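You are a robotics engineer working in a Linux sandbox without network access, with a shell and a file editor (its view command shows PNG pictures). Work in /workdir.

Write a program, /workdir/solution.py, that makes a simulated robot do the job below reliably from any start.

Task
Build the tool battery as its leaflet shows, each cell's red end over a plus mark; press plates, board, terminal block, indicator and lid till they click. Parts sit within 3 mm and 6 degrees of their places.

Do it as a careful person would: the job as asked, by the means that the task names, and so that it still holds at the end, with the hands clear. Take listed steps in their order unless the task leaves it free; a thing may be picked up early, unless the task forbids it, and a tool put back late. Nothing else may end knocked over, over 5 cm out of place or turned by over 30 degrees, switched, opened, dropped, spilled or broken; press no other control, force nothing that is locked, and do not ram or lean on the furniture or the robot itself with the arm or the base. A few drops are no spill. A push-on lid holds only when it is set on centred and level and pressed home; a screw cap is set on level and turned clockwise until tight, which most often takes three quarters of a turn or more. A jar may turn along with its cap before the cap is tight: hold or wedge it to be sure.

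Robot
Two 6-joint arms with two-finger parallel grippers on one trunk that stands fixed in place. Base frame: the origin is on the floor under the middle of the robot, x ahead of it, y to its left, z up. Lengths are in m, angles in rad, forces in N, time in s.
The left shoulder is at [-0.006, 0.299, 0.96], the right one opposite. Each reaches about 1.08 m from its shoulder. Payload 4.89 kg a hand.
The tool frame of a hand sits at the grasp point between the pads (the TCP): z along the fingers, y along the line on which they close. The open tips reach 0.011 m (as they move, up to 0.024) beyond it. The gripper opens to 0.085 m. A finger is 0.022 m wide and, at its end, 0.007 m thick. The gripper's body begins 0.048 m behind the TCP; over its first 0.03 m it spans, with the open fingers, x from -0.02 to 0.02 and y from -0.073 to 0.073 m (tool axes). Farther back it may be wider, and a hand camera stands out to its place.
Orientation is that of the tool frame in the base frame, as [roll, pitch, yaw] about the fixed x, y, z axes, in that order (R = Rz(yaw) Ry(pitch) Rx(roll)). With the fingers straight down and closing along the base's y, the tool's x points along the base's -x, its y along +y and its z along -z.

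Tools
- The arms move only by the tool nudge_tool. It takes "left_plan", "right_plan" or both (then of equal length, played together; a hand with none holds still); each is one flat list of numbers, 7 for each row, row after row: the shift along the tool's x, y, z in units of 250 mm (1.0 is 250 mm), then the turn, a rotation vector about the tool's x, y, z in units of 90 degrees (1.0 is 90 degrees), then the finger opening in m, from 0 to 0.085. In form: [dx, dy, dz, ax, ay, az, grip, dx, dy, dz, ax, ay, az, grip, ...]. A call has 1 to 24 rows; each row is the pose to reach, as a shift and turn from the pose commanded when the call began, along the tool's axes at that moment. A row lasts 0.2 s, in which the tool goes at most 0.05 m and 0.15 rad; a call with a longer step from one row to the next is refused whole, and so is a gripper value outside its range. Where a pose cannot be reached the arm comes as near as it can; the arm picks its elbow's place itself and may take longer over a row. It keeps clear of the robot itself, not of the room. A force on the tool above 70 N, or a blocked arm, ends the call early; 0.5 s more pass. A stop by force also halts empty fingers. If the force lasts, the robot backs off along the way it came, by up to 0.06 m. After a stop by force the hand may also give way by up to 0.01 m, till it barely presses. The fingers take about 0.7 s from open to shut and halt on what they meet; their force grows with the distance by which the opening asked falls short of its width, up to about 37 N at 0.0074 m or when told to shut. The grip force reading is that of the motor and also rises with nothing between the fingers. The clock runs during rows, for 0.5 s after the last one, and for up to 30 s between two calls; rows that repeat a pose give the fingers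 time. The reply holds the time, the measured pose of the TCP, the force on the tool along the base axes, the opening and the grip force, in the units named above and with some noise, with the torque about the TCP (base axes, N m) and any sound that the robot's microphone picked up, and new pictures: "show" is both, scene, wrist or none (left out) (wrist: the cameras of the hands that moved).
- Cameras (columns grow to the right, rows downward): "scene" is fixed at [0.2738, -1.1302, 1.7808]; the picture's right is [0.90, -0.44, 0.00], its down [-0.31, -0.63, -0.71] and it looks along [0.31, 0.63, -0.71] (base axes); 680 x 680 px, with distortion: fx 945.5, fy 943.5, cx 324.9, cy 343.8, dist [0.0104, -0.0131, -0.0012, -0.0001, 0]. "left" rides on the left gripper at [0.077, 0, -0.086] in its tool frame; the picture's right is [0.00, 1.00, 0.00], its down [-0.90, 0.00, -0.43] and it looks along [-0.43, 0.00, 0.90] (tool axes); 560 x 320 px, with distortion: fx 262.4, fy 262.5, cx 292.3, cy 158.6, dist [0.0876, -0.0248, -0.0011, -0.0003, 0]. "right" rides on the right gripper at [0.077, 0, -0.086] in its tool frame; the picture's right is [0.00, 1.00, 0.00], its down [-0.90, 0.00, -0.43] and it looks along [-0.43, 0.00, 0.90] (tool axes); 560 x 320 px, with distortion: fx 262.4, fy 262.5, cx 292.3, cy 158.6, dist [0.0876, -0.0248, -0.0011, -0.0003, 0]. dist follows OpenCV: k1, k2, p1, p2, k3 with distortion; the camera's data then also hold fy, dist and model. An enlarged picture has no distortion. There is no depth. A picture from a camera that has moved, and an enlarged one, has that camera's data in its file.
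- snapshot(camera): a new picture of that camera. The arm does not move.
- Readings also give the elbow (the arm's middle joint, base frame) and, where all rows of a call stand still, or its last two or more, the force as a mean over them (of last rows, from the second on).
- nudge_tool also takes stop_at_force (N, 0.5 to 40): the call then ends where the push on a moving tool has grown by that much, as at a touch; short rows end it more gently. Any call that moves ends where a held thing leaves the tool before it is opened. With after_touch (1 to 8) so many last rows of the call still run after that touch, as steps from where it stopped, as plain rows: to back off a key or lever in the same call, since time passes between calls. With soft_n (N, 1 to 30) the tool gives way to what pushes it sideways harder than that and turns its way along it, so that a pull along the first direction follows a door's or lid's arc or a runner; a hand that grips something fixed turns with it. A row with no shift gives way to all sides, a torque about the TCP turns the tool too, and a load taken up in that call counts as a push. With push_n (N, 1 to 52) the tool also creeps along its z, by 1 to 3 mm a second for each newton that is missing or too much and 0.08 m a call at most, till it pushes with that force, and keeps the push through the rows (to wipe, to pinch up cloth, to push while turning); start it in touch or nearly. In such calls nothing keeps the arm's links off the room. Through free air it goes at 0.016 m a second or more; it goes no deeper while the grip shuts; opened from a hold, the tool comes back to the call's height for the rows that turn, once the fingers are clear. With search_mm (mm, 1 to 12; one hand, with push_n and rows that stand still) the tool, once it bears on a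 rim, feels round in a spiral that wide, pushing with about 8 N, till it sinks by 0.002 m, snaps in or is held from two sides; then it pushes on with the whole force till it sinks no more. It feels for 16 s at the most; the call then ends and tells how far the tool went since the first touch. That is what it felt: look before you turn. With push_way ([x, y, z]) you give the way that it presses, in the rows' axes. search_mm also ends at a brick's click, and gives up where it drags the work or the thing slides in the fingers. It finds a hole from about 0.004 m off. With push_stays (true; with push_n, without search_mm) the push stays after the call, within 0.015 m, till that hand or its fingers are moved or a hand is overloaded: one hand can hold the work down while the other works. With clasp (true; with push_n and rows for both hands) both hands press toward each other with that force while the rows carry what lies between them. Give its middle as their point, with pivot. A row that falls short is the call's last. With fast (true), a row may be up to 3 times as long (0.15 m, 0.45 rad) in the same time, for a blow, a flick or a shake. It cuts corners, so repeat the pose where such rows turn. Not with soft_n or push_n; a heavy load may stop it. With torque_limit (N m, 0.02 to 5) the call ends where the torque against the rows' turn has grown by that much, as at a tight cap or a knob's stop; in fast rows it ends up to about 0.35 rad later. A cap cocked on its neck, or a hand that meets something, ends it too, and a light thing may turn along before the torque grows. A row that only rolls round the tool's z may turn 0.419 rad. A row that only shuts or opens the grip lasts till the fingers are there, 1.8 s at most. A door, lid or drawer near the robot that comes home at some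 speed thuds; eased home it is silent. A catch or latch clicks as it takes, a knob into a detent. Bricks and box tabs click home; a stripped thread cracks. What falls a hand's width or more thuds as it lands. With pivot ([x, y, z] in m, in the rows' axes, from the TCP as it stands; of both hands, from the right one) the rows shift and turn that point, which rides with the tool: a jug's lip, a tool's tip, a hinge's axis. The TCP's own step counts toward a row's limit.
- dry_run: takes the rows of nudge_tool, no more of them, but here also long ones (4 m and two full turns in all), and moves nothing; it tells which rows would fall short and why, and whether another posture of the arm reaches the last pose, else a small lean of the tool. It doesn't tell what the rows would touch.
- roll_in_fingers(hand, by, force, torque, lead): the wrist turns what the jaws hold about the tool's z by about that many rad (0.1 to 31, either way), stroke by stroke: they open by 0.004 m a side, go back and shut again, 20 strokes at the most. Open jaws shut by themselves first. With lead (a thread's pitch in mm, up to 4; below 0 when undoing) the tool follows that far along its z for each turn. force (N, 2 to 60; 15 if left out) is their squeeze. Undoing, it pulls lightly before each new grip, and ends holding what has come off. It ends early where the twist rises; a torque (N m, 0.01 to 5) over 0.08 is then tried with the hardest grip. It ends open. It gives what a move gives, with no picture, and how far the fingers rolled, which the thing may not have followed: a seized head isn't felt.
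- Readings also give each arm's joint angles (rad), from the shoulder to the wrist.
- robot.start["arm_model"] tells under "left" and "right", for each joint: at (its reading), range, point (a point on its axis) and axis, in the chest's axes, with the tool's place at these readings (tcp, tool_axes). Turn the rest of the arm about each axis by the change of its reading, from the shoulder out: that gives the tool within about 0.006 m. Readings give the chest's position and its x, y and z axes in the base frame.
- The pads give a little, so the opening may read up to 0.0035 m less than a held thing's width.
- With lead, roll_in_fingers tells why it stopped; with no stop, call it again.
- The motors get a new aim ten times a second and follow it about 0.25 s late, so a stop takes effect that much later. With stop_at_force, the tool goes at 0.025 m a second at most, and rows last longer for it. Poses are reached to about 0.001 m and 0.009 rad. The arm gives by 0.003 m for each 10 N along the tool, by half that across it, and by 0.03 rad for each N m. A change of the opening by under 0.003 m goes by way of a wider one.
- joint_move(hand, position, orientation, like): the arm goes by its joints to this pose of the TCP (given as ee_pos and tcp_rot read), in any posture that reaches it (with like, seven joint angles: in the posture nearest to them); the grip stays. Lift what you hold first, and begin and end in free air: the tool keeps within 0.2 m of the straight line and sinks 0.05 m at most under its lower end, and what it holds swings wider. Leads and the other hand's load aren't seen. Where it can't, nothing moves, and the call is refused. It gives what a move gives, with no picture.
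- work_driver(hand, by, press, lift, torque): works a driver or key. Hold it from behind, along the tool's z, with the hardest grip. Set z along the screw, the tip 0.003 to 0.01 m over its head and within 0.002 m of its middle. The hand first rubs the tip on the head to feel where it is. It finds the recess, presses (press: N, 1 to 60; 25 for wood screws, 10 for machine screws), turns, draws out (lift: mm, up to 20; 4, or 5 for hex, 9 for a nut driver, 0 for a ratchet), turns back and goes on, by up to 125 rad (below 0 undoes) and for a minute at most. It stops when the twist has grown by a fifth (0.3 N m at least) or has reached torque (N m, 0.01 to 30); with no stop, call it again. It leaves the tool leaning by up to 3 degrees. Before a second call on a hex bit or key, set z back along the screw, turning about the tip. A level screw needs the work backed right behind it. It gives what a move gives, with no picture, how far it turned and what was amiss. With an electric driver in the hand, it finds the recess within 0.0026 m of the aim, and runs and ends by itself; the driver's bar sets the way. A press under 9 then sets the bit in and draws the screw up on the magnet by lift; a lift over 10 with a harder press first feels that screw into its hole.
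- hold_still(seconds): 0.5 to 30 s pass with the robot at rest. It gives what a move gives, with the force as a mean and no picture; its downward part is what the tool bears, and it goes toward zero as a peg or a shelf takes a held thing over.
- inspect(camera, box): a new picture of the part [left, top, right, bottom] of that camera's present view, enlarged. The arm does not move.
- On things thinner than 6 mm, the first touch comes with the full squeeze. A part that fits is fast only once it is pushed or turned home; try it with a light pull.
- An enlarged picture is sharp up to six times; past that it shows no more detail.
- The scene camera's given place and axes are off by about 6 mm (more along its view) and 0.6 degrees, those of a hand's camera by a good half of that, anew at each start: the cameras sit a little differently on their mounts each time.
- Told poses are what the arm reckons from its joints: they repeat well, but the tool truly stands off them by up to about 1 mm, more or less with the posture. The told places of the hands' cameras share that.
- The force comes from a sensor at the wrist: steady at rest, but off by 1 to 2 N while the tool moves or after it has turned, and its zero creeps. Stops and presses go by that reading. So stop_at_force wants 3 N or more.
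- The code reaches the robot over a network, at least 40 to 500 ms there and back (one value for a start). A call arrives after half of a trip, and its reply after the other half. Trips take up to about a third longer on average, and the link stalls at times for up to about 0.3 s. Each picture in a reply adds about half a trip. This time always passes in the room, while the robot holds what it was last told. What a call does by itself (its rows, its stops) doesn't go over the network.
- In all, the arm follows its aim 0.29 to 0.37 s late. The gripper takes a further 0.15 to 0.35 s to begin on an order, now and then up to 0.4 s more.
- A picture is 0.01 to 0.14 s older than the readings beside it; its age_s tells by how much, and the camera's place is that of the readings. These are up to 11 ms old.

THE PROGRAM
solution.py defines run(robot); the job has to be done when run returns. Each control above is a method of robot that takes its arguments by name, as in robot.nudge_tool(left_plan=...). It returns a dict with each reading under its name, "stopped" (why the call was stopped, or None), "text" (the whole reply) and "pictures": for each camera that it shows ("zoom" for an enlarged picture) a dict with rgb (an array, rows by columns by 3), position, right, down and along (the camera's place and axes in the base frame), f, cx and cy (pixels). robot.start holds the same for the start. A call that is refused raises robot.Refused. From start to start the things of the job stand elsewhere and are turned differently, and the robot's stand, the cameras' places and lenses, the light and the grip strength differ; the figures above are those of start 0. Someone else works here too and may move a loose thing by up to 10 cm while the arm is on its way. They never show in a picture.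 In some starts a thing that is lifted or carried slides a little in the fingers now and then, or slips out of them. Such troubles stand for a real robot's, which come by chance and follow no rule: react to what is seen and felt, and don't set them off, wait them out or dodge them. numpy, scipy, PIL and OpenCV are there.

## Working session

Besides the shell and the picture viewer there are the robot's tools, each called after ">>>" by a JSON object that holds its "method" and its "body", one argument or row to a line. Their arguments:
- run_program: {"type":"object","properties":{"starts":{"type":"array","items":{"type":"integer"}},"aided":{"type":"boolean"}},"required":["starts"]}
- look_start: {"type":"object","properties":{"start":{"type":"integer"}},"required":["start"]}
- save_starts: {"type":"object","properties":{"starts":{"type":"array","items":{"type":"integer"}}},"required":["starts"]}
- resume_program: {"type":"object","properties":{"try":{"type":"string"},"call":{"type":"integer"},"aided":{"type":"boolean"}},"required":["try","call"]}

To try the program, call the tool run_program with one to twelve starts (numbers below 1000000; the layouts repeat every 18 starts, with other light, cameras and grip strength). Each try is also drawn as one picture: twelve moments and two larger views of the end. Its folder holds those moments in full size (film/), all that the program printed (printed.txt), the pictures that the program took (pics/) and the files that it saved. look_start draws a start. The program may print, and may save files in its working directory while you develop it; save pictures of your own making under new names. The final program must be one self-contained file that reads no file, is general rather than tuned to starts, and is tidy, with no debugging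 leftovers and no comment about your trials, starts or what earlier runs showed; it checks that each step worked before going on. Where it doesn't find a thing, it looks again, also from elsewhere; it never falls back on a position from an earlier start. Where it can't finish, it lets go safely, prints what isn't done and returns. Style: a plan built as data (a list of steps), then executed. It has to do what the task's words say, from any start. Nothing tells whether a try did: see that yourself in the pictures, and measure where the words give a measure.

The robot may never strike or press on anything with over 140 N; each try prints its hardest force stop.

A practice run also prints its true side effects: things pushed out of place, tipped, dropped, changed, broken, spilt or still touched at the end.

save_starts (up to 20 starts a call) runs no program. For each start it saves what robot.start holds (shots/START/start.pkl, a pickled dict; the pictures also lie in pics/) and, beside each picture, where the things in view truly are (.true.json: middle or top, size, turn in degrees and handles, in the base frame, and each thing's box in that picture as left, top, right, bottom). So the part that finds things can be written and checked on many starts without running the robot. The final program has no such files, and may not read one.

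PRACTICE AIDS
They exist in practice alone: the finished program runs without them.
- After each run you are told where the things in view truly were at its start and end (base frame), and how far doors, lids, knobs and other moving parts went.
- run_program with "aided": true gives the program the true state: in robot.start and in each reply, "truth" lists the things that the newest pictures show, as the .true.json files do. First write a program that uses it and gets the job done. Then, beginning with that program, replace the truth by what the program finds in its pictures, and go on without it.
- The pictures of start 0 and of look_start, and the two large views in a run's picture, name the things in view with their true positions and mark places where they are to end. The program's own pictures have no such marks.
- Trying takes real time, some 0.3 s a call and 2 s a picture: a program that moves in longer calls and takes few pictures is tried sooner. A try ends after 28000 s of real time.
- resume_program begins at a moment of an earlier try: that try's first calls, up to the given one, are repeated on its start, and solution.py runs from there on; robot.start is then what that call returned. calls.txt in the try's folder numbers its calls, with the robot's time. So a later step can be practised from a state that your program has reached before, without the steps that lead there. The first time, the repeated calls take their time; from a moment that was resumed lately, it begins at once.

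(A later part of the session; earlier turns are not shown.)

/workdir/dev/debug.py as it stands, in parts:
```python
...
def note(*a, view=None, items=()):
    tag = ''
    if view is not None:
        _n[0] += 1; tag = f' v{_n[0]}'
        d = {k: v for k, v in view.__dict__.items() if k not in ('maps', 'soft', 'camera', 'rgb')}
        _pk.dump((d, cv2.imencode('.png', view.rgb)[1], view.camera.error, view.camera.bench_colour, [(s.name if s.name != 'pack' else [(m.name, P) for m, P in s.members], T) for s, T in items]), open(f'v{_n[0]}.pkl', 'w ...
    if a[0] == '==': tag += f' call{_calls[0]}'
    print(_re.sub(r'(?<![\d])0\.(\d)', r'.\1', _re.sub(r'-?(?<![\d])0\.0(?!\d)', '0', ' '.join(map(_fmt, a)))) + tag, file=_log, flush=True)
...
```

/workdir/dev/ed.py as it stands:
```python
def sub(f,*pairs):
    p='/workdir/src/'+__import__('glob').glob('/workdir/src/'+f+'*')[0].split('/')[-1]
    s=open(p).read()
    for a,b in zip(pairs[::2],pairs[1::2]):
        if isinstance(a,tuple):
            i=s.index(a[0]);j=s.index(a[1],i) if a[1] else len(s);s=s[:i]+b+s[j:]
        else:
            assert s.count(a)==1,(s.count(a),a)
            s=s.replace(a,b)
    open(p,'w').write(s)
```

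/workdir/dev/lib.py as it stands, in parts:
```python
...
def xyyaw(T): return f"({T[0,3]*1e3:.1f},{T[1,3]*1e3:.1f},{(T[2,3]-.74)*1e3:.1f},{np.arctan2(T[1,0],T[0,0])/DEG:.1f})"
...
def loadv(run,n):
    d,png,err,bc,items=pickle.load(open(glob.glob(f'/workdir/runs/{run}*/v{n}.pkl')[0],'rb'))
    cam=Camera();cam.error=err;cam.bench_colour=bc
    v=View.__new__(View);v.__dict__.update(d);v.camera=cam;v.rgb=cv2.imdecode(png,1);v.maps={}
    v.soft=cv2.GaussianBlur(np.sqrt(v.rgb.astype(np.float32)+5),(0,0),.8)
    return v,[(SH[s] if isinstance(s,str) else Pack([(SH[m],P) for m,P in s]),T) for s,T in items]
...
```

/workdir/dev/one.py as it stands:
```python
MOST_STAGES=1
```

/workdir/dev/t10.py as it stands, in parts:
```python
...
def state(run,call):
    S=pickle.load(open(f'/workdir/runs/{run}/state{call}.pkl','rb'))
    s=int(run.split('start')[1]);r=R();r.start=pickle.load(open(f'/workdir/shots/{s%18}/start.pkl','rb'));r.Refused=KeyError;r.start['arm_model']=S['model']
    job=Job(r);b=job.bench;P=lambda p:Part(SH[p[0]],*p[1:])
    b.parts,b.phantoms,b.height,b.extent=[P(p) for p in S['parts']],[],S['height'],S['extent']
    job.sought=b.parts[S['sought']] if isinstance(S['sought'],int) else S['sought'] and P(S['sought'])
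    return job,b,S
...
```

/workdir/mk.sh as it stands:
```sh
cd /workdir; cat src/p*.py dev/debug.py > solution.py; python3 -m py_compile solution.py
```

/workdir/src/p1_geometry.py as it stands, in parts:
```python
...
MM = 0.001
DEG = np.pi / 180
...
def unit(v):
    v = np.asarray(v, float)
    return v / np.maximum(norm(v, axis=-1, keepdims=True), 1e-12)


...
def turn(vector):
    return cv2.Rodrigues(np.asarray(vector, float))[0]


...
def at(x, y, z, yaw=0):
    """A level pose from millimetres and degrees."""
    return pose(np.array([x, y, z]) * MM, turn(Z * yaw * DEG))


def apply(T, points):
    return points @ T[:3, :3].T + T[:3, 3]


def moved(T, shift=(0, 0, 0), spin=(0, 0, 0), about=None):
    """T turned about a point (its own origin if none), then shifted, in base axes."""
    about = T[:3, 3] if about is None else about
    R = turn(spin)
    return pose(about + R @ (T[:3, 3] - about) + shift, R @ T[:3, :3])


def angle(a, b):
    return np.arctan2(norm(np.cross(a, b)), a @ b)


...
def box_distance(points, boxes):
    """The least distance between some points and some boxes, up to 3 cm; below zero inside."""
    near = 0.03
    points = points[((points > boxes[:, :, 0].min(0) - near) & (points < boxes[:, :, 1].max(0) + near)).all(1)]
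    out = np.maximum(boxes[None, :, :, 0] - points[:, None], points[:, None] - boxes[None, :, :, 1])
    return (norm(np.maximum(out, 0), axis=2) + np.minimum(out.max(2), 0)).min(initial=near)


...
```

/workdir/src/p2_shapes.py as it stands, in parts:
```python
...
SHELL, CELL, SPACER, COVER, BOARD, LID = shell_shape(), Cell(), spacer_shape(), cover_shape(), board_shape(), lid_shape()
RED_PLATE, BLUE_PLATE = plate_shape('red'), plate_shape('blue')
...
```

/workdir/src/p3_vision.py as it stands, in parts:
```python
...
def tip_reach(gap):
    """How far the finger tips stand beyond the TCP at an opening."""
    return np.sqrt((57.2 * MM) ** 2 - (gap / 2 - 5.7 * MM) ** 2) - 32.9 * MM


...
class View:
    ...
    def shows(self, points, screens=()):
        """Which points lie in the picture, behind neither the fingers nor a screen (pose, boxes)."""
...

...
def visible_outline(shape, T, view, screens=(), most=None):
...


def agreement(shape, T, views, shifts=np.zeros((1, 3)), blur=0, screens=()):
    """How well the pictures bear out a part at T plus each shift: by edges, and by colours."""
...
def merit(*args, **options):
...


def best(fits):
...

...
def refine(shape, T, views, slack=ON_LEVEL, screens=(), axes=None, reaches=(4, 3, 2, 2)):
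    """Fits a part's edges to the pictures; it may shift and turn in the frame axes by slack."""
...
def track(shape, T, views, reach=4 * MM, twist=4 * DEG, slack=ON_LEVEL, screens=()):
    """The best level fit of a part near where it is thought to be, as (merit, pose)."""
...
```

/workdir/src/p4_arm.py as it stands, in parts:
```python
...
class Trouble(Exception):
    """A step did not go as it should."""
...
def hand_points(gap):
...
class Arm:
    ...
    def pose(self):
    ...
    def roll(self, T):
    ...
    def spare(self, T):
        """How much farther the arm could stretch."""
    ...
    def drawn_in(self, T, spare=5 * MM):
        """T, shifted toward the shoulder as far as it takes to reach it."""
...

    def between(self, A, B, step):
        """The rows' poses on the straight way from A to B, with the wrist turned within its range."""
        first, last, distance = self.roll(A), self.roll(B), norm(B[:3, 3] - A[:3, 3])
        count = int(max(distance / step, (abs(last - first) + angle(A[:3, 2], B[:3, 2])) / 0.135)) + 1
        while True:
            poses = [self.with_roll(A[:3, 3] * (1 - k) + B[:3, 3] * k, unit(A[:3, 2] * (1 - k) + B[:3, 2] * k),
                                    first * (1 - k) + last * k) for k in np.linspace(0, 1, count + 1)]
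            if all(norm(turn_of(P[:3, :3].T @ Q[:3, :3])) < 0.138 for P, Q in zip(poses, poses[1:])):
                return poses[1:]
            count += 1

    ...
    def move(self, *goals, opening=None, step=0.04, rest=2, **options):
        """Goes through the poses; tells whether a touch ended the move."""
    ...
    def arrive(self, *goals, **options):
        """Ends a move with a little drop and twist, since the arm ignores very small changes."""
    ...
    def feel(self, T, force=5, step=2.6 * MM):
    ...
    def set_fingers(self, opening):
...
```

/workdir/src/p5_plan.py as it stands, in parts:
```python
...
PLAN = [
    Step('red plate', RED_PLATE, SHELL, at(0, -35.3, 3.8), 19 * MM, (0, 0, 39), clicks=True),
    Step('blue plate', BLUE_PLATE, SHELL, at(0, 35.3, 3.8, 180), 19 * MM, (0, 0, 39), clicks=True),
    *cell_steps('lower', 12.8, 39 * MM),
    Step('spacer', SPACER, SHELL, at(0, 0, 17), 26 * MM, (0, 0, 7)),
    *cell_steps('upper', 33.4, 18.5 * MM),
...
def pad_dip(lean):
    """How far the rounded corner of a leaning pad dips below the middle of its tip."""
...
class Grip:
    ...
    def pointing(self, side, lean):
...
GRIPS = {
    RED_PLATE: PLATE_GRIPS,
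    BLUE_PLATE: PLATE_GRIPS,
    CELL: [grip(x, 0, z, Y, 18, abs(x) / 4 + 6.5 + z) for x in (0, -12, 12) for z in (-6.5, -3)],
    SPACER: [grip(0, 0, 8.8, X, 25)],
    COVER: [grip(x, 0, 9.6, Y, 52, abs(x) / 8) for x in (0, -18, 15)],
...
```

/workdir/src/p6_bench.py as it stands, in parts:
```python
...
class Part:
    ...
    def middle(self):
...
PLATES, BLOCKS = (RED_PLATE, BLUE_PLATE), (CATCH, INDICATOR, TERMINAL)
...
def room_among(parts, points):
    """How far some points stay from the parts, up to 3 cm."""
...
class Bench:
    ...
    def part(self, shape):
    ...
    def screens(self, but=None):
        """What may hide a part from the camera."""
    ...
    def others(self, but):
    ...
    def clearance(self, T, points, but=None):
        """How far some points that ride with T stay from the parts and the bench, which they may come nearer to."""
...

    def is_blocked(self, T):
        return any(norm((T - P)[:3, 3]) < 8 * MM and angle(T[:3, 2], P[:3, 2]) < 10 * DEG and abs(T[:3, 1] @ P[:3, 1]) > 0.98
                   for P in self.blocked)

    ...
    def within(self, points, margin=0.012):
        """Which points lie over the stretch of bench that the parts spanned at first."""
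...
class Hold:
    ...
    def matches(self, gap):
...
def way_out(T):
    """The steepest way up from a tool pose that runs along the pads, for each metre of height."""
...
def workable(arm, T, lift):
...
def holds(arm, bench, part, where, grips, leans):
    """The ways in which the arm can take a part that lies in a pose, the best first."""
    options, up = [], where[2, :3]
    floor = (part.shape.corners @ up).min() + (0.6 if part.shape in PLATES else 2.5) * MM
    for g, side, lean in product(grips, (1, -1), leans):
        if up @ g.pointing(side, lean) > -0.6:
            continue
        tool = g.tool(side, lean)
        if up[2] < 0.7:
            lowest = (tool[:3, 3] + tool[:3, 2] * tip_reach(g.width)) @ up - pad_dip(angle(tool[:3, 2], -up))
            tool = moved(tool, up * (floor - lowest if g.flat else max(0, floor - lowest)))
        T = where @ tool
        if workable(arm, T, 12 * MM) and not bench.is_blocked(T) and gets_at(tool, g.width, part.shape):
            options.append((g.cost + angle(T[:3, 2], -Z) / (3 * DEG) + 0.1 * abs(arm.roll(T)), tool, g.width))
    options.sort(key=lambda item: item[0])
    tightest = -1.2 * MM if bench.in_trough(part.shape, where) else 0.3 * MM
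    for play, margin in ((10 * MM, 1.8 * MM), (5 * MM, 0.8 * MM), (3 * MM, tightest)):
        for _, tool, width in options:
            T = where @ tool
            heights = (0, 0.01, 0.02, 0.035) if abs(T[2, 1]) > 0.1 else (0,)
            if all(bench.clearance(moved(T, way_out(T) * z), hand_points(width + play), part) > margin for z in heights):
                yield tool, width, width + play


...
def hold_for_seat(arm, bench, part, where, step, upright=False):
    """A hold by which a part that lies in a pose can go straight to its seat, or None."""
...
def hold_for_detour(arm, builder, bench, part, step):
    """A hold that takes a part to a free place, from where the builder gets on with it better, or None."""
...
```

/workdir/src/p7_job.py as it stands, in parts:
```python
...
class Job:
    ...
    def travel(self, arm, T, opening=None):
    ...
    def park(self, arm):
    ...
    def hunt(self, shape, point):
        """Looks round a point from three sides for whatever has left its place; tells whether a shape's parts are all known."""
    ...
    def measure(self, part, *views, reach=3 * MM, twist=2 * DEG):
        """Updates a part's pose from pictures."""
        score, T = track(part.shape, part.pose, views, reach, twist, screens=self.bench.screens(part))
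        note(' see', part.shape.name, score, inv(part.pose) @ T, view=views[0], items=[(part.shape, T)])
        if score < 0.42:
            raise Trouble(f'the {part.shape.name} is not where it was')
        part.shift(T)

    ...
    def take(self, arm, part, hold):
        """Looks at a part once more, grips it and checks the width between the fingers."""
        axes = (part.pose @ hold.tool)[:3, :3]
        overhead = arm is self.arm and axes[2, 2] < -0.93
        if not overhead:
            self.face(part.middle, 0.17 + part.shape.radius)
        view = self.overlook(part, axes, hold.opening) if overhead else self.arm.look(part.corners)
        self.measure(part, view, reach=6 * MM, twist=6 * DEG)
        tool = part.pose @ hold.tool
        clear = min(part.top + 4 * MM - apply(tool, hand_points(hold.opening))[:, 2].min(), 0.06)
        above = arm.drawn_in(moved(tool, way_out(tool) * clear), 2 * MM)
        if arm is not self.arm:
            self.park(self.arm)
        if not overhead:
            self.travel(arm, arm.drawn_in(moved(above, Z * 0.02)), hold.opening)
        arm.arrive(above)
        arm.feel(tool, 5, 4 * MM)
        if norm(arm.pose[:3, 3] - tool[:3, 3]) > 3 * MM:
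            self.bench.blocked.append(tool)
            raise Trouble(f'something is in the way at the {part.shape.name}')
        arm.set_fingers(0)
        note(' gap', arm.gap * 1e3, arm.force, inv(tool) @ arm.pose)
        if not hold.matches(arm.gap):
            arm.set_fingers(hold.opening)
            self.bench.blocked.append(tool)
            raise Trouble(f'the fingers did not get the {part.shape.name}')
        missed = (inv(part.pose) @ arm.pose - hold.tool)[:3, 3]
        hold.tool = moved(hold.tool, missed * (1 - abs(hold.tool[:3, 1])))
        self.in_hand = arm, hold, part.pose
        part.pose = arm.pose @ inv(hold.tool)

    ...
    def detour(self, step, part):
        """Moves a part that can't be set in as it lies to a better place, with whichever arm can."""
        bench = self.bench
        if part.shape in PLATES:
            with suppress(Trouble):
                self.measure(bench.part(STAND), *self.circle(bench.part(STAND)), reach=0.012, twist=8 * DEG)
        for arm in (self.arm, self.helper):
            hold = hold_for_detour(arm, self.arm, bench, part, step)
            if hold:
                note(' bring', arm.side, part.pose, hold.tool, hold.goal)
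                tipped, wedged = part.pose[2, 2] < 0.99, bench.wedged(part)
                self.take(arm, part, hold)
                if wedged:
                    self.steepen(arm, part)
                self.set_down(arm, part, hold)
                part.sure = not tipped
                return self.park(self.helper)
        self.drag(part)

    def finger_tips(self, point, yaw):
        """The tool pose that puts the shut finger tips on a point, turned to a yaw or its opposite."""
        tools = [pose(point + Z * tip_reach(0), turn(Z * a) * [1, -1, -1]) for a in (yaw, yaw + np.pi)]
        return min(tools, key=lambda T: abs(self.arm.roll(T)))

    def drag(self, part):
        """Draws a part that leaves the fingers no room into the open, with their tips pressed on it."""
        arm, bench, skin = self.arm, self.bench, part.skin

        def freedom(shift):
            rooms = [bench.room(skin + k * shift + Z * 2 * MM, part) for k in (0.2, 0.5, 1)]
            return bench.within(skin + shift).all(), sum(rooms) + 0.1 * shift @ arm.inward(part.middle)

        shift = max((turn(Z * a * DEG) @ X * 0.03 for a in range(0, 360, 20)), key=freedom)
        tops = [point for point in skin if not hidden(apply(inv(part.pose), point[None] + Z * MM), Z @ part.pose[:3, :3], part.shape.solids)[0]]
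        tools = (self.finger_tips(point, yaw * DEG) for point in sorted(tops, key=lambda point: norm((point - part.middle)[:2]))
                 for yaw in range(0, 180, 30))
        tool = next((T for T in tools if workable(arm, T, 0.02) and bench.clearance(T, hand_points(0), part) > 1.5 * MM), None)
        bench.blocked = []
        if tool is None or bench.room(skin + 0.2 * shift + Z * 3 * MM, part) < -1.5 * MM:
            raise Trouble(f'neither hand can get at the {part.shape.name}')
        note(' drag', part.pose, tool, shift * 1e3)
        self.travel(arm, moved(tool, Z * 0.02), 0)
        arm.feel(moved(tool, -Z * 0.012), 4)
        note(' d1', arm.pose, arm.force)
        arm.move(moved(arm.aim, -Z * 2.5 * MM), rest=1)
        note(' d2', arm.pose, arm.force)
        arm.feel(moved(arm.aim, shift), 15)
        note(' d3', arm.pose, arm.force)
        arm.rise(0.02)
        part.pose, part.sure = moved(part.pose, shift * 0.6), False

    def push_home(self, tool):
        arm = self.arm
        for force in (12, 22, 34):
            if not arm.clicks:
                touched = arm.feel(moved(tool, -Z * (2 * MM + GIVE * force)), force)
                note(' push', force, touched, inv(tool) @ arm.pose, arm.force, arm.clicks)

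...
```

>>> {"method": "resume_program", "body": {
  "try": "023_start114",
  "call": 382
}}

```text
start 114: the program ran to its end; ended at 1684 s after 23 calls; force stops 0; side effects: none; picture: runs/025_start114/film.png
truly, at the start (base frame, m): black pack shell middle [0.866, -0.278, 0.751], turned -97.0 degrees; teal cell middle [0.713, 0.009, 0.755], turned -93.0 degrees; teal cell middle [0.711, -0.027, 0.755], turned -93.0 degrees; teal cell middle [0.71, -0.063, 0.755], turned -93.0 degrees; teal cell middle [0.708, -0.099, 0.755], turned -93.0 degrees; teal cell middle [0.706, -0.135, 0.755], turned -93.0 degrees; teal cell middle [0.729, -0.399, 0.755], turned -105.0 degrees; teal cell middle [0.72, -0.434, 0.755], turned -105.0 degrees; teal cell middle [0.71, -0.469, 0.755], turned -105.0 degrees; teal cell middle [0.701, -0.504, 0.755], turned -105.0 degrees; teal cell middle [0.691, -0.538, 0.755], turned -105.0 degrees; ribbed cell spacer middle [0.925, 0.02, 0.748], turned 17.0 degrees; black cell cover middle [0.874, -0.435, 0.749], turned 101.0 degrees; orange release catch middle [0.964, -0.375, 0.752], turned -5.0 degrees; red contact plate middle [0.86, -0.143, 0.765], turned -62.0 degrees; blue contact plate middle [0.896, -0.124, 0.765], turned -62.0 degrees
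truly, at the end (base frame, m): black pack shell middle [0.866, -0.278, 0.751], turned -97.0 degrees; teal cell middle [0.713, 0.009, 0.755], turned -93.0 degrees; teal cell middle [0.711, -0.027, 0.755], turned -93.0 degrees; teal cell middle [0.71, -0.063, 0.755], turned -93.0 degrees; teal cell middle [0.708, -0.099, 0.755], turned -93.0 degrees; teal cell middle [0.706, -0.135, 0.755], turned -93.0 degrees; teal cell middle [0.729, -0.399, 0.755], turned -105.0 degrees; teal cell middle [0.72, -0.434, 0.755], turned -105.0 degrees; teal cell middle [0.71, -0.469, 0.755], turned -105.0 degrees; teal cell middle [0.701, -0.504, 0.755], turned -105.0 degrees; teal cell middle [0.691, -0.538, 0.755], turned -105.0 degrees; ribbed cell spacer middle [0.925, 0.02, 0.748], turned 17.0 degrees; black cell cover middle [0.874, -0.435, 0.749], turned 101.0 degrees; orange release catch middle [0.964, -0.375, 0.752], turned -5.0 degrees; red contact plate middle [0.8, -0.251, 0.742], turned -98.0 degrees; blue contact plate middle [0.895, -0.124, 0.765], turned -62.0 degrees
FAILED red plate
```

```bash
cd /workdir; grep -E '^ (short|bring)' runs/025_start114/log.txt | cut -c1-700
```

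```text
(no output)
```

```bash
cd /workdir; ls -d runs/02[4-9]*; grep -E '^ (short|bring)' runs/025_start114/log.txt | cut -c1-700; cd dev; python3 - <<'E'
from t10 import *
v,it=loadv('023_start110',49);sh,T=it[0];T0=T@inv(at(-.3,-.4,0,-1.8))
print(v.rgb.shape,[np.round(agreement(sh,P,[v]),2).ravel() for P in (T,T0)],v.shows(apply(T,sh.corners)).sum(),len(visible_outline(sh,T,v)[0]),visible_outline(sh,T,v)[2])
E
grep -h 'see pack' ../runs/017*/log.txt | awk '{print $3}' | sort -n | awk '{a[NR]=$1}END{print a[1],a[2],a[3],a[5],a[10],a[int(NR/2)],NR}'; for r in 108 109 111 112 115; do grep -A5 -E '^ hold <-?[12][0-9]\.[0-9] 0 4' ../runs/023_start$r/log.txt | grep 'see pack'; done
```

```text
runs/024_start113
runs/025_start114
(318, 560, 3) [array([0.52, 0.44]), array([0.55, 0.44])] 6 345 373
.50 .50 .51 .54 .55 .65 417
 see pack .64 <.5 .1 0|0 0 .1> v48
 see pack .53 <-.1 -.3 0|0 0 .2> v71
 see pack .75 <-.7 .2 0|0 0 0> v34
 see pack .53 <0 0 0|0 0 -.2> v67
 see pack .54 <.7 -.4 0|0 0 0> v48
```

```bash
cd /workdir; cut -c1-200 runs/025_start114/log.txt | grep -v exam; cat runs/025_start114/printed.txt;  grep -B3 -m1 'fell short' runs/023_start114/log.txt | cut -c1-150;  awk '/^ try/{c=$2}/fell short/{printf "%s ", c}' runs/023_start114/log.txt
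```

```text
== red plate 1587.10 call382
 try call382
settle red plate .60 <818.9 -254.2 742.2|-73.1 -63.0 63.0> .58 <818.9 -254.3 742.0|65.0 -75.5 -75.5> .57 <819.1 -254.1 742.9|-75.2 -65.0 62.1>
evidence 0
 see plate stand .56 <-.1 .1 0|0 0 0> v4
 drag <818.9 -254.2 742.2|-73.1 -63.0 63.0> <799.6 -251.4 767.9|0 180.0 0> [-23 19 0]
 d1 <800.2 -251.4 767.4|-.1 179.9 .3> [0 .2 1.1]
 d2 <800.2 -251.4 767.4|-.1 179.9 .3> [-1.8 -.2 6.3]
 d3 <777.9 -233.1 767.6|-.1 179.6 0> [2.3 -2.3 4.5]
FAILED red plate
 see plate stand .59 <-.1 .2 0|0 0 0> v78
 bring right <818.8 -254.3 742.2|-73.0 -63.2 63.2> <-56.5 -21.0 19.5|-86.0 31.3 -31.3> <850.2 -125.0 801.0|48.3 80.3 -48.3>
 see red plate .65 <.2 0 -.3|0 -.2 0> v79
TROUBLE red plate the right arm fell short call403
call382 call432 call460 call488 call516 call544 
```

```bash
cd /workdir; cat > solution.py <<'E'
def run(robot):
    print(' / '.join(l for l in robot.start['text'].split('\n') if not l.startswith(('left', 'chest'))))
E
cd dev; python3 - <<'E'
from t10 import *
job,b,S=state('023_start114',382);a=job.arm
P=lambda *v:pose(np.array(v[:3])*MM,turn(np.array(v[3:])*DEG))
for T in (P(818.8,-254.3,742.2,-73.0,-63.2,63.2)@P(-56.5,-21.0,19.5,-86.0,31.3,-31.3),P(781,-248,742,-65,75,-75)@P(15,-20,19,41,-101,-101)):
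    print(T[:3].round(3).T.tolist(),a.roll(T),a.spare(T),b.clearance(T,hand_points(.049),b.part(RED_PLATE)))
E
```

```text
[[0.109, 0.758, 0.643], [0.99, -0.143, 0.0], [0.092, 0.636, -0.766], [0.791, -0.307, 0.763]] 1.434506328512995 0.21892247903303785 -0.001398339739767926
[[0.101, 0.702, 0.705], [0.99, -0.144, 0.001], [0.102, 0.697, -0.709], [0.798, -0.266, 0.762]] 1.4798157811149801 0.2160456182156909 -0.0009356136054910758
```

>>> {"method": "resume_program", "body": {
  "try": "023_start114",
  "call": 403
}}

```text
start 114: the program ran to its end; ended at 1674 s after 0 calls; force stops 0; side effects: tp tray is still touched; picture: runs/026_start114/film.png
truly, at the start (base frame, m): black pack shell middle [0.866, -0.278, 0.751], turned -97.0 degrees; teal cell middle [0.713, 0.009, 0.755], turned -93.0 degrees; teal cell middle [0.711, -0.027, 0.755], turned -93.0 degrees; teal cell middle [0.71, -0.063, 0.755], turned -93.0 degrees; teal cell middle [0.708, -0.099, 0.755], turned -93.0 degrees; teal cell middle [0.706, -0.135, 0.755], turned -93.0 degrees; teal cell middle [0.729, -0.399, 0.755], turned -105.0 degrees; teal cell middle [0.72, -0.434, 0.755], turned -105.0 degrees; teal cell middle [0.71, -0.469, 0.755], turned -105.0 degrees; teal cell middle [0.701, -0.504, 0.755], turned -105.0 degrees; teal cell middle [0.691, -0.538, 0.755], turned -105.0 degrees; ribbed cell spacer middle [0.925, 0.02, 0.748], turned 17.0 degrees; black cell cover middle [0.874, -0.435, 0.749], turned 101.0 degrees; orange release catch middle [0.964, -0.375, 0.752], turned -5.0 degrees; red contact plate middle [0.86, -0.143, 0.765], turned -62.0 degrees; blue contact plate middle [0.896, -0.124, 0.765], turned -62.0 degrees
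truly, at the end (base frame, m): black pack shell middle [0.867, -0.278, 0.751], turned -97.0 degrees; teal cell middle [0.713, 0.009, 0.755], turned -93.0 degrees; teal cell middle [0.711, -0.027, 0.755], turned -93.0 degrees; teal cell middle [0.71, -0.063, 0.755], turned -93.0 degrees; teal cell middle [0.708, -0.099, 0.755], turned -93.0 degrees; teal cell middle [0.706, -0.135, 0.755], turned -93.0 degrees; teal cell middle [0.729, -0.399, 0.755], turned -105.0 degrees; teal cell middle [0.72, -0.434, 0.755], turned -105.0 degrees; teal cell middle [0.71, -0.469, 0.755], turned -105.0 degrees; teal cell middle [0.701, -0.504, 0.755], turned -105.0 degrees; teal cell middle [0.691, -0.538, 0.755], turned -105.0 degrees; ribbed cell spacer middle [0.925, 0.02, 0.748], turned 17.0 degrees; black cell cover middle [0.874, -0.435, 0.749], turned 101.0 degrees; orange release catch middle [0.964, -0.375, 0.752], turned -5.0 degrees; red contact plate middle [0.8, -0.251, 0.742], turned -98.0 degrees; blue contact plate middle [0.895, -0.124, 0.765], turned -62.0 degrees
time: 1674.1 / right_ee_pos: [0.7929, -0.3069, 0.7787] / right_tcp_rot: [3.121, -0.703, 1.449] / right_ft_force: [1.6, 1.2, 14.8] / right_mean force: [1.29, 1.09, 14.19] / right_moment: [0.01, -0.09, 0.33] / right_finger_gap: 0.0427 / right_grip_force: 1.3 / right_joint angles: [-0.248, 0.84, 0.0, 1.501, 2.26, 0.871, 1.422] / right_elbow: [0.3679, -0.4909, 1.244] / right joints allow a turn about the tool's z of: [1.571, -4.363]
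```

```bash
cd /workdir/dev && python3 - <<'E'
from ed import sub
sub('p7',('        clear = min(part.top','        missed = '),'''        clear = min(part.top + 4 * MM - apply(tool, hand_points(hold.opening))[:, 2].min(), 0.06)
        above = arm.drawn_in(bench.clear_above(tool, hold.opening, clear, part), 2 * MM)
        if arm is not self.arm:
            self.park(self.arm)
        bench.blocked.append(tool)
        if not overhead:
            self.travel(arm, arm.drawn_in(moved(above, Z * 0.02)), hold.opening)
        arm.arrive(above)
        arm.feel(tool, 5, 4 * MM)
        if norm(arm.pose[:3, 3] - tool[:3, 3]) > 3 * MM:
            raise Trouble(f'something is in the way at the {part.shape.name}')
        arm.set_fingers(0)
        note(' gap', arm.gap * 1e3, arm.force, inv(tool) @ arm.pose)
        if not hold.matches(arm.gap):
            arm.set_fingers(hold.opening)
            raise Trouble(f'the fingers did not get the {part.shape.name}')
        bench.blocked = []
''',
'''        axes = (part.pose @ hold.tool)[:3, :3]
''','''        bench, axes = self.bench, (part.pose @ hold.tool)[:3, :3]
''',
('    def finger_tips(','    def push_home('),'''    def shove(self, part):
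        """Pushes a part that leaves the fingers no room into the open."""
        arm, self.bench.blocked = self.arm, []
        tool, shift = way_to_shove(arm, self.bench, part)
        note(' drag', part.pose, tool, shift * 1e3)
        self.travel(arm, self.bench.clear_above(tool, 0, 0.02), 0)
        arm.feel(tool, 4, 4 * MM)
        note(' d1', arm.pose, arm.force)
        start = arm.pose
        arm.feel(moved(arm.aim, shift), 12, 5 * MM)
        note(' d3', arm.pose, arm.force)
        part.pose, part.sure = moved(part.pose, (arm.pose - start)[:3, 3]), False
        arm.move(moved(arm.aim, Z * 0.02 - 4 * MM * unit(shift)), rest=1)

''',
'''        self.drag(part)

    def shove''','''        self.shove(part)

    def shove''','self.drag(part)','self.shove(part)','self.finger_tips(','arm.finger_tips(',
'''        score, T = track(part.shape, part.pose, views, reach, twist, screens=self.bench.screens(part))
''','''        screens = self.bench.screens(part)
        near = refine(part.shape, part.pose, views, screens=screens)
        score, T = best([(merit(part.shape, near, views, screens=screens)[0], near),
                         track(part.shape, part.pose, views, reach, twist, screens=screens)])
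''')
sub('p4','''    def between(self''','''    def finger_tips(self, point, yaw):
        """The tool pose that puts the shut finger tips on a point, turned to a yaw or its opposite."""
        tools = [pose(point + Z * tip_reach(0), turn(Z * a) * [1, -1, -1]) for a in (yaw, yaw + np.pi)]
        return min(tools, key=lambda T: abs(self.roll(T)))

    def between(self''')
sub('p6','''    def is_blocked(''','''    def clear_above(self, T, opening, least, but=None):
        """The lowest pose on the way up from T, at least so much higher, in which the hand has room to spare."""
        poses = [moved(T, way_out(T) * (least + z)) for z in np.arange(0, 0.05, 4 * MM)]
        return next((P for P in poses if self.clearance(P, hand_points(opening), but) > 5 * MM), poses[-1])

    def is_blocked(''','if abs(T[2, 1]) > 0.1 else (0,)','if T[2, 2] > -0.99 else (0,)')
open('/workdir/src/p6_bench.py','a').write('''def way_to_shove(arm, bench, part):
    """Where the shut fingers have to stand, and how to shift, to push a part into the open."""
    skin, fingers = part.skin, hand_points(0)
    level = part.pose[:3, np.argmax(part.shape.size * (1 - abs(part.pose[2, :3])))]
    ways = []
    for way, height in product((turn(Z * a * DEG) @ unit(level * [1, 1, 0]) for a in range(0, 360, 15)), (1.2, 9, 18)):
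        tips = part.middle + Z * (max(part.bottom, bench.height) + height * MM - part.middle[2])
        tools = (arm.finger_tips(tips - way * back, np.arctan2(way[0], -way[1])) for back in np.arange(0.012, 0.2, 3 * MM))
        tool = next(T for T in tools if room_among([part], apply(T, fingers)) > 2.5 * MM)
        for length in np.arange(0, 0.085, 0.01) if tips[2] < part.top - 2 * MM else ():
            T, shift = moved(tool, way * length), way * length
            if not workable(arm, T, 0.02) or bench.room(apply(T, fingers), part) < 1.5 * MM \\
                    or length and bench.room(part.middle + 0.93 * (skin - part.middle) + shift + Z * 3 * MM, part) < -MM:
                break
            room = np.mean([min(bench.room(corner[None] + shift, part), 0.02) for corner in part.corners])
            ways += [(room - 0.03 * length - height * 1e-4 + 0.02 * bench.within(skin + shift).all(), tool, shift)] * bool(length > 0.015)
    if not ways:
        raise Trouble(f'neither hand can get at the {part.shape.name}')
    return best(ways)[1:]


''')
E
cat > t15.py <<'E'
from t10 import *
P=lambda *v:pose(np.array(v[:3])*MM,turn(np.array(v[3:])*DEG))
for run,call,sh,T in (('023_start113',95,RED_PLATE,P(811.9,-239.8,742.1,-81.5,-45.4,45.4)),('023_start114',382,RED_PLATE,P(818.9,-254.2,742.2,-73.1,-63.0,63.0)),('023_start114',382,RED_PLATE,P(783,-266,744,-67,71,-79)),('023_start110',301,BLUE_PLATE,P(881.3,61.1,755.3,81.7,21.3,-.2)),('022_start105',383,COVER,P(819.2,-257.6,748.7,-15.7,-3.8,25.5))):
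    job,b,S=state(run,call);p=b.part(sh);p.pose=T;t=time.time();step=[s for s in PLAN if s.shape is sh][0]
    h=hold_for_seat(job.arm,b,p,T,step) or hold_for_detour(job.arm,job.arm,b,p,step)
    try: tool,s=way_to_shove(job.arm,b,p);print(run,bool(h),(p.middle*1e3).round(),xyyaw(tool),(s*1e3).round(),end=' ');p.pose=moved(T,s);print(bool(hold_for_seat(job.arm,b,p,p.pose,step) or hold_for_detour(job.arm,job.arm,b,p,step)),round(time.time()-t))
    except Trouble as e: print(run,bool(h),e)
E
python3 t15.py
```

```text
023_start113 False [ 795. -230.  742.] (745.1,-276.8,25.1,133.3) [36. 34.  0.] True 18
023_start114 False [ 800. -251.  742.] (758.6,-281.7,25.2,126.5) [16. 12.  0.] True 13
023_start114 False [ 802. -269.  745.] (811.0,-203.1,25.2,172.4) [ -7. -50.   0.] False 13
023_start110 False [886.  42. 757.] (837.9,-2.7,42.1,133.0) [15. 14.  0.] False 2
022_start105 True [ 818. -256.  757.] (759.1,-306.4,25.2,130.7) [61. 52.  0.] True 3
```

```bash
cd /workdir/dev && python3 - <<'E'
from ed import sub
sub('p6',('def way_to_shove(',None),'''def way_to_shove(arm, bench, part):
    """Where the shut fingers have to stand, and how to shift, to push a part into the open."""
    fingers, core = hand_points(0), part.middle + 0.93 * (part.skin - part.middle) + Z * 3 * MM
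    least = min(bench.room(core, part), MM) - 0.4 * MM
    along = unit(part.pose[:3, np.argmax(part.shape.size * (1 - abs(part.pose[2, :3])))] * [1, 1, 0])
    ways = []
    for way, height in product((turn(Z * a * DEG) @ along for a in range(0, 360, 15)), (1.2 * MM, 9 * MM, 18 * MM)):
        tips = part.middle + Z * (max(part.bottom, bench.height) + height - part.middle[2])
        tools = (arm.finger_tips(tips - way * back, np.arctan2(way[0], -way[1])) for back in np.arange(0.012, 0.2, 3 * MM))
        tool = next(T for T in tools if box_distance(apply(inv(part.pose) @ T, fingers), part.shape.bounds) > 2 * MM)
        for length in np.arange(0, 0.085, 4 * MM) if tips[2] < part.top - 2 * MM else ():
            T, shift = moved(tool, way * length), way * length
            if not workable(arm, T, 0.02) or bench.room(apply(T, fingers), part) < 1.5 * MM or bench.room(core + shift, part) < least:
                break
            if length > 0.015 and bench.within(core + shift, 0.03).all():
                room = np.mean([min(bench.room(corner[None] + shift, part), 0.02) for corner in part.corners])
                ways.append((room - 0.02 * length - 0.1 * height, tool, shift))
    if not ways:
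        raise Trouble(f'neither hand can get at the {part.shape.name}')
    return best(ways)[1:]


''')
E
python3 t15.py
```

```text
023_start113 False neither hand can get at the red plate
023_start114 False neither hand can get at the red plate
023_start114 False [ 802. -269.  745.] (793.6,-333.9,33.0,172.4) [ 5. 36.  0.] False 12
023_start110 False [886.  42. 757.] (837.9,-2.7,42.1,133.0) [26. 25.  0.] False 2
022_start105 True [ 818. -256.  757.] (759.1,-306.4,25.2,130.7) [64. 55.  0.] True 3
```

```bash
cd /workdir/dev && python3 - <<'E'
from ed import sub
sub('p6',('def way_to_shove(',None),'''def way_to_shove(arm, bench, part):
    """Where the shut fingers have to stand, and how to shift, to push a part into the open."""
    fingers, core = hand_points(0), part.middle + 0.93 * (part.skin - part.middle) + Z * 3 * MM
    fixed = [other for other in bench.parts if other.built or other.shape not in GRIPS]
    least = min(bench.room(core, part), MM) - 0.4 * MM
    along = unit(part.pose[:3, np.argmax(part.shape.size * (1 - abs(part.pose[2, :3])))] * [1, 1, 0])
    ways = []
    for way, height in product((turn(Z * a * DEG) @ along for a in range(0, 360, 15)), (1.2 * MM, 9 * MM, 18 * MM)):
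        tips, crowded = part.middle + Z * (max(part.bottom, bench.height) + height - part.middle[2]), False
        tools = (arm.finger_tips(tips - way * back, np.arctan2(way[0], -way[1])) for back in np.arange(0.012, 0.2, 3 * MM))
        tool = next(T for T in tools if box_distance(apply(inv(part.pose) @ T, fingers), part.shape.bounds) > 2 * MM)
        for length in np.arange(0, 0.085, 4 * MM) if tips[2] < part.top - 2 * MM else ():
            T, shift = moved(tool, way * length), way * length
            if not workable(arm, T, 0.02) or bench.room(apply(T, fingers), part) < 1.5 * MM or room_among(fixed, core + shift) < least:
                break
            crowded |= bench.room(core + shift, part) < least
            if length > 0.015 and bench.within(core + shift, 0.03).all():
                room = np.mean([min(room_among(fixed if crowded else bench.others(part), corner[None] + shift), 0.02)
                                for corner in part.corners])
                ways.append((room - 0.02 * length - 0.1 * height - 0.008 * crowded, tool, shift))
    if not ways:
        raise Trouble(f'neither hand can get at the {part.shape.name}')
    return best(ways)[1:]


''',
'''    floor = (part.shape.corners @ up).min() + (0.6 if part.shape in PLATES else 2.5) * MM
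''','',
('        if up[2] < 0.7:\n            lowest','        T = where @ tool'),
'''        if up[2] < 0.7:
            face = Y * np.sign(up[1]) if g.flat else up
            floor = (part.shape.corners @ face).min() + (0.6 if part.shape in PLATES else 2.5) * MM
            lowest = apply(tool, Z * tip_reach(g.width)) @ face - pad_dip(angle(tool[:3, 2], -face))
            tool = moved(tool, face * (floor - lowest if g.flat else max(0, floor - lowest)))
''',
'''        if up @ g.pointing(side, lean) > -0.6:
''','''        if up @ g.pointing(side, lean) > -0.6 or g.flat and abs(up[1]) < 0.5:
''')
sub('p7','''        arm.move(moved(arm.aim, Z * 0.02 - 4 * MM * unit(shift)), rest=1)
''','''        arm.move(moved(arm.aim, Z * 0.02 - 4 * MM * unit(shift)), rest=1)
        self.hunt(part.shape, part.middle)
''')
E
python3 t15.py
```

```text
023_start113 False [ 795. -230.  742.] (760.6,-285.7,25.1,148.3) [ 8. 14.  0.] False 9
023_start114 False [ 800. -251.  742.] (827.1,-188.0,25.2,156.5) [-19. -44.   0.] True 9
023_start114 False [ 802. -269.  745.] (793.6,-333.9,33.0,172.4) [ 5. 36.  0.] True 13
023_start110 True [886.  42. 757.] (837.9,-2.7,42.1,133.0) [26. 25.  0.] True 37
022_start105 True [ 818. -256.  757.] (759.1,-306.4,25.2,130.7) [64. 55.  0.] True 4
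```

```bash
cd /workdir/dev; echo 'MOST_STAGES=6' > one.py; python3 mkr.py 023_start113 95 1 one.py
```

```text
(no output)
```

>>> {"method": "resume_program", "body": {
  "try": "023_start113",
  "call": 95
}}

```text
start 113: the program ran to its end; ended at 1033 s after 169 calls; force stops 0; side effects: none; picture: runs/027_start113/film.png
truly, at the start (base frame, m): black pack shell middle [0.84, -0.275, 0.751], turned -122.0 degrees; teal cell middle [0.702, 0.033, 0.755], turned -91.0 degrees; teal cell middle [0.701, -0.003, 0.755], turned -91.0 degrees; teal cell middle [0.701, -0.039, 0.755], turned -91.0 degrees; teal cell middle [0.701, -0.075, 0.755], turned -91.0 degrees; teal cell middle [0.7, -0.111, 0.755], turned -91.0 degrees; teal cell middle [0.735, -0.434, 0.755], turned -97.0 degrees; teal cell middle [0.731, -0.47, 0.755], turned -97.0 degrees; teal cell middle [0.727, -0.506, 0.755], turned -97.0 degrees; teal cell middle [0.722, -0.542, 0.755], turned -97.0 degrees; teal cell middle [0.718, -0.577, 0.755], turned -97.0 degrees; ribbed cell spacer middle [0.961, 0.092, 0.748], turned -136.0 degrees; black cell cover middle [0.83, -0.52, 0.749], turned -90.0 degrees; orange release catch middle [0.707, -0.319, 0.752], turned -137.0 degrees; red contact plate middle [0.821, -0.051, 0.765], turned -80.0 degrees; blue contact plate middle [0.86, -0.044, 0.765], turned -80.0 degrees
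truly, at the end (base frame, m): black pack shell middle [0.84, -0.275, 0.751], turned -122.0 degrees; teal cell middle [0.702, 0.033, 0.755], turned -91.0 degrees; teal cell middle [0.701, -0.003, 0.755], turned -91.0 degrees; teal cell middle [0.701, -0.039, 0.755], turned -91.0 degrees; teal cell middle [0.701, -0.075, 0.755], turned -91.0 degrees; teal cell middle [0.7, -0.111, 0.755], turned -91.0 degrees; teal cell middle [0.735, -0.434, 0.755], turned -97.0 degrees; teal cell middle [0.731, -0.47, 0.755], turned -97.0 degrees; teal cell middle [0.727, -0.506, 0.755], turned -97.0 degrees; teal cell middle [0.722, -0.542, 0.755], turned -97.0 degrees; teal cell middle [0.718, -0.577, 0.755], turned -97.0 degrees; ribbed cell spacer middle [0.961, 0.092, 0.748], turned -136.0 degrees; black cell cover middle [0.83, -0.52, 0.749], turned -90.0 degrees; orange release catch middle [0.707, -0.319, 0.752], turned -137.0 degrees; red contact plate middle [0.797, -0.219, 0.742], turned -123.0 degrees; blue contact plate middle [0.86, -0.044, 0.765], turned -80.0 degrees
red plate: the right arm fell short
FAILED red plate
```

```bash
cd /workdir; grep -E '^ (d|short|bring)|^TROU' runs/027_start113/log.txt | sed -e 's/\([0-9][0-9]\)\.[0-9]/\1/g' | cut -c1-230
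```

```text
 drag <811 -240 742|-81 -45 45> <760 -286 765|48 173 0> [8.4 14 0]
 d1 <760 -286 765|48 173 .3> [.2 .4 .1]
 d3 <769 -272 764|48 173 .3> [.1 -.9 -.1]
 drag <785 -209 742|-51 91 -91> <852 -171 765|71 165 0> [-12 -11 0]
 d1 <852 -171 764|-71 -165 -.2> [0 -.2 -.1]
 d3 <841 -181 767|71 165 .5> [2.9 2.8 4.9]
 drag <782 -211 742|-51 92 -92> <764 -277 765|49 173 0> [8.5 14 0]
 d1 <764 -277 764|-49 -173 .1> [.4 .3 .1]
 d3 <773 -263 764|-49 -173 .1> [-.8 -.5 -.5]
 bring right <790 -201 742|-51 92 -92> <-38 -21 19|8.6 -123 -123> <730 -230 742|-90 0 0>
 short <791 -235 854|-153 -85 -10> <827 -178 770|-153 -85 -10> <831 -176 780|-154 -86 -12> [.11 .92 0 1.2 2.2 1.5 2.2] 
TROUBLE red plate the right arm fell short call200
 short <831 -176 780|-154 -86 -12> <831 -176 810|-154 -86 -12> <827 -178 800|-153 -85 -10> [.1 .89 0 1.2 2.2 1.5 2.2] 
 drag <790 -201 742|-51 92 -92> <857 -164 765|71 165 0> [-44 -41 0]
 d1 <857 -164 764|-71 -165 -.1> [0 .2 .5]
 d3 <814 -204 767|71 165 .3> [3.2 2.7 4.5]
 drag <815 -228 741|-80 -44 45> <849 -171 765|72 164 0> [-35 -33 0]
 d1 <849 -171 765|72 164 .1> [-.3 .3 .5]
 d3 <814 -203 767|72 164 .6> [2.1 3 4.7]
```

```bash
cd /workdir/dev && python3 - <<'E'
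from ed import sub
sub('p6','room - 0.02 * length - 0.1 * height - 0.008 * crowded','room + 0.05 * length - 0.1 * height - 0.003 * crowded')
sub('p7','''        arm.feel(tool, 4, 4 * MM)
        note(' d1',''','''        arm.feel(moved(tool, -Z * 3 * MM), 3, 4 * MM)
        arm.arrive(moved(arm.aim, Z * (arm.pose[2, 3] - arm.aim[2, 3] + 0.3 * MM)))
        note(' d1',''','clear = min(part.top + 4 * MM - apply','clear = min(part.top + 0.016 - apply')
E
cd ..; sh mk.sh
```

```text
(no output)
```

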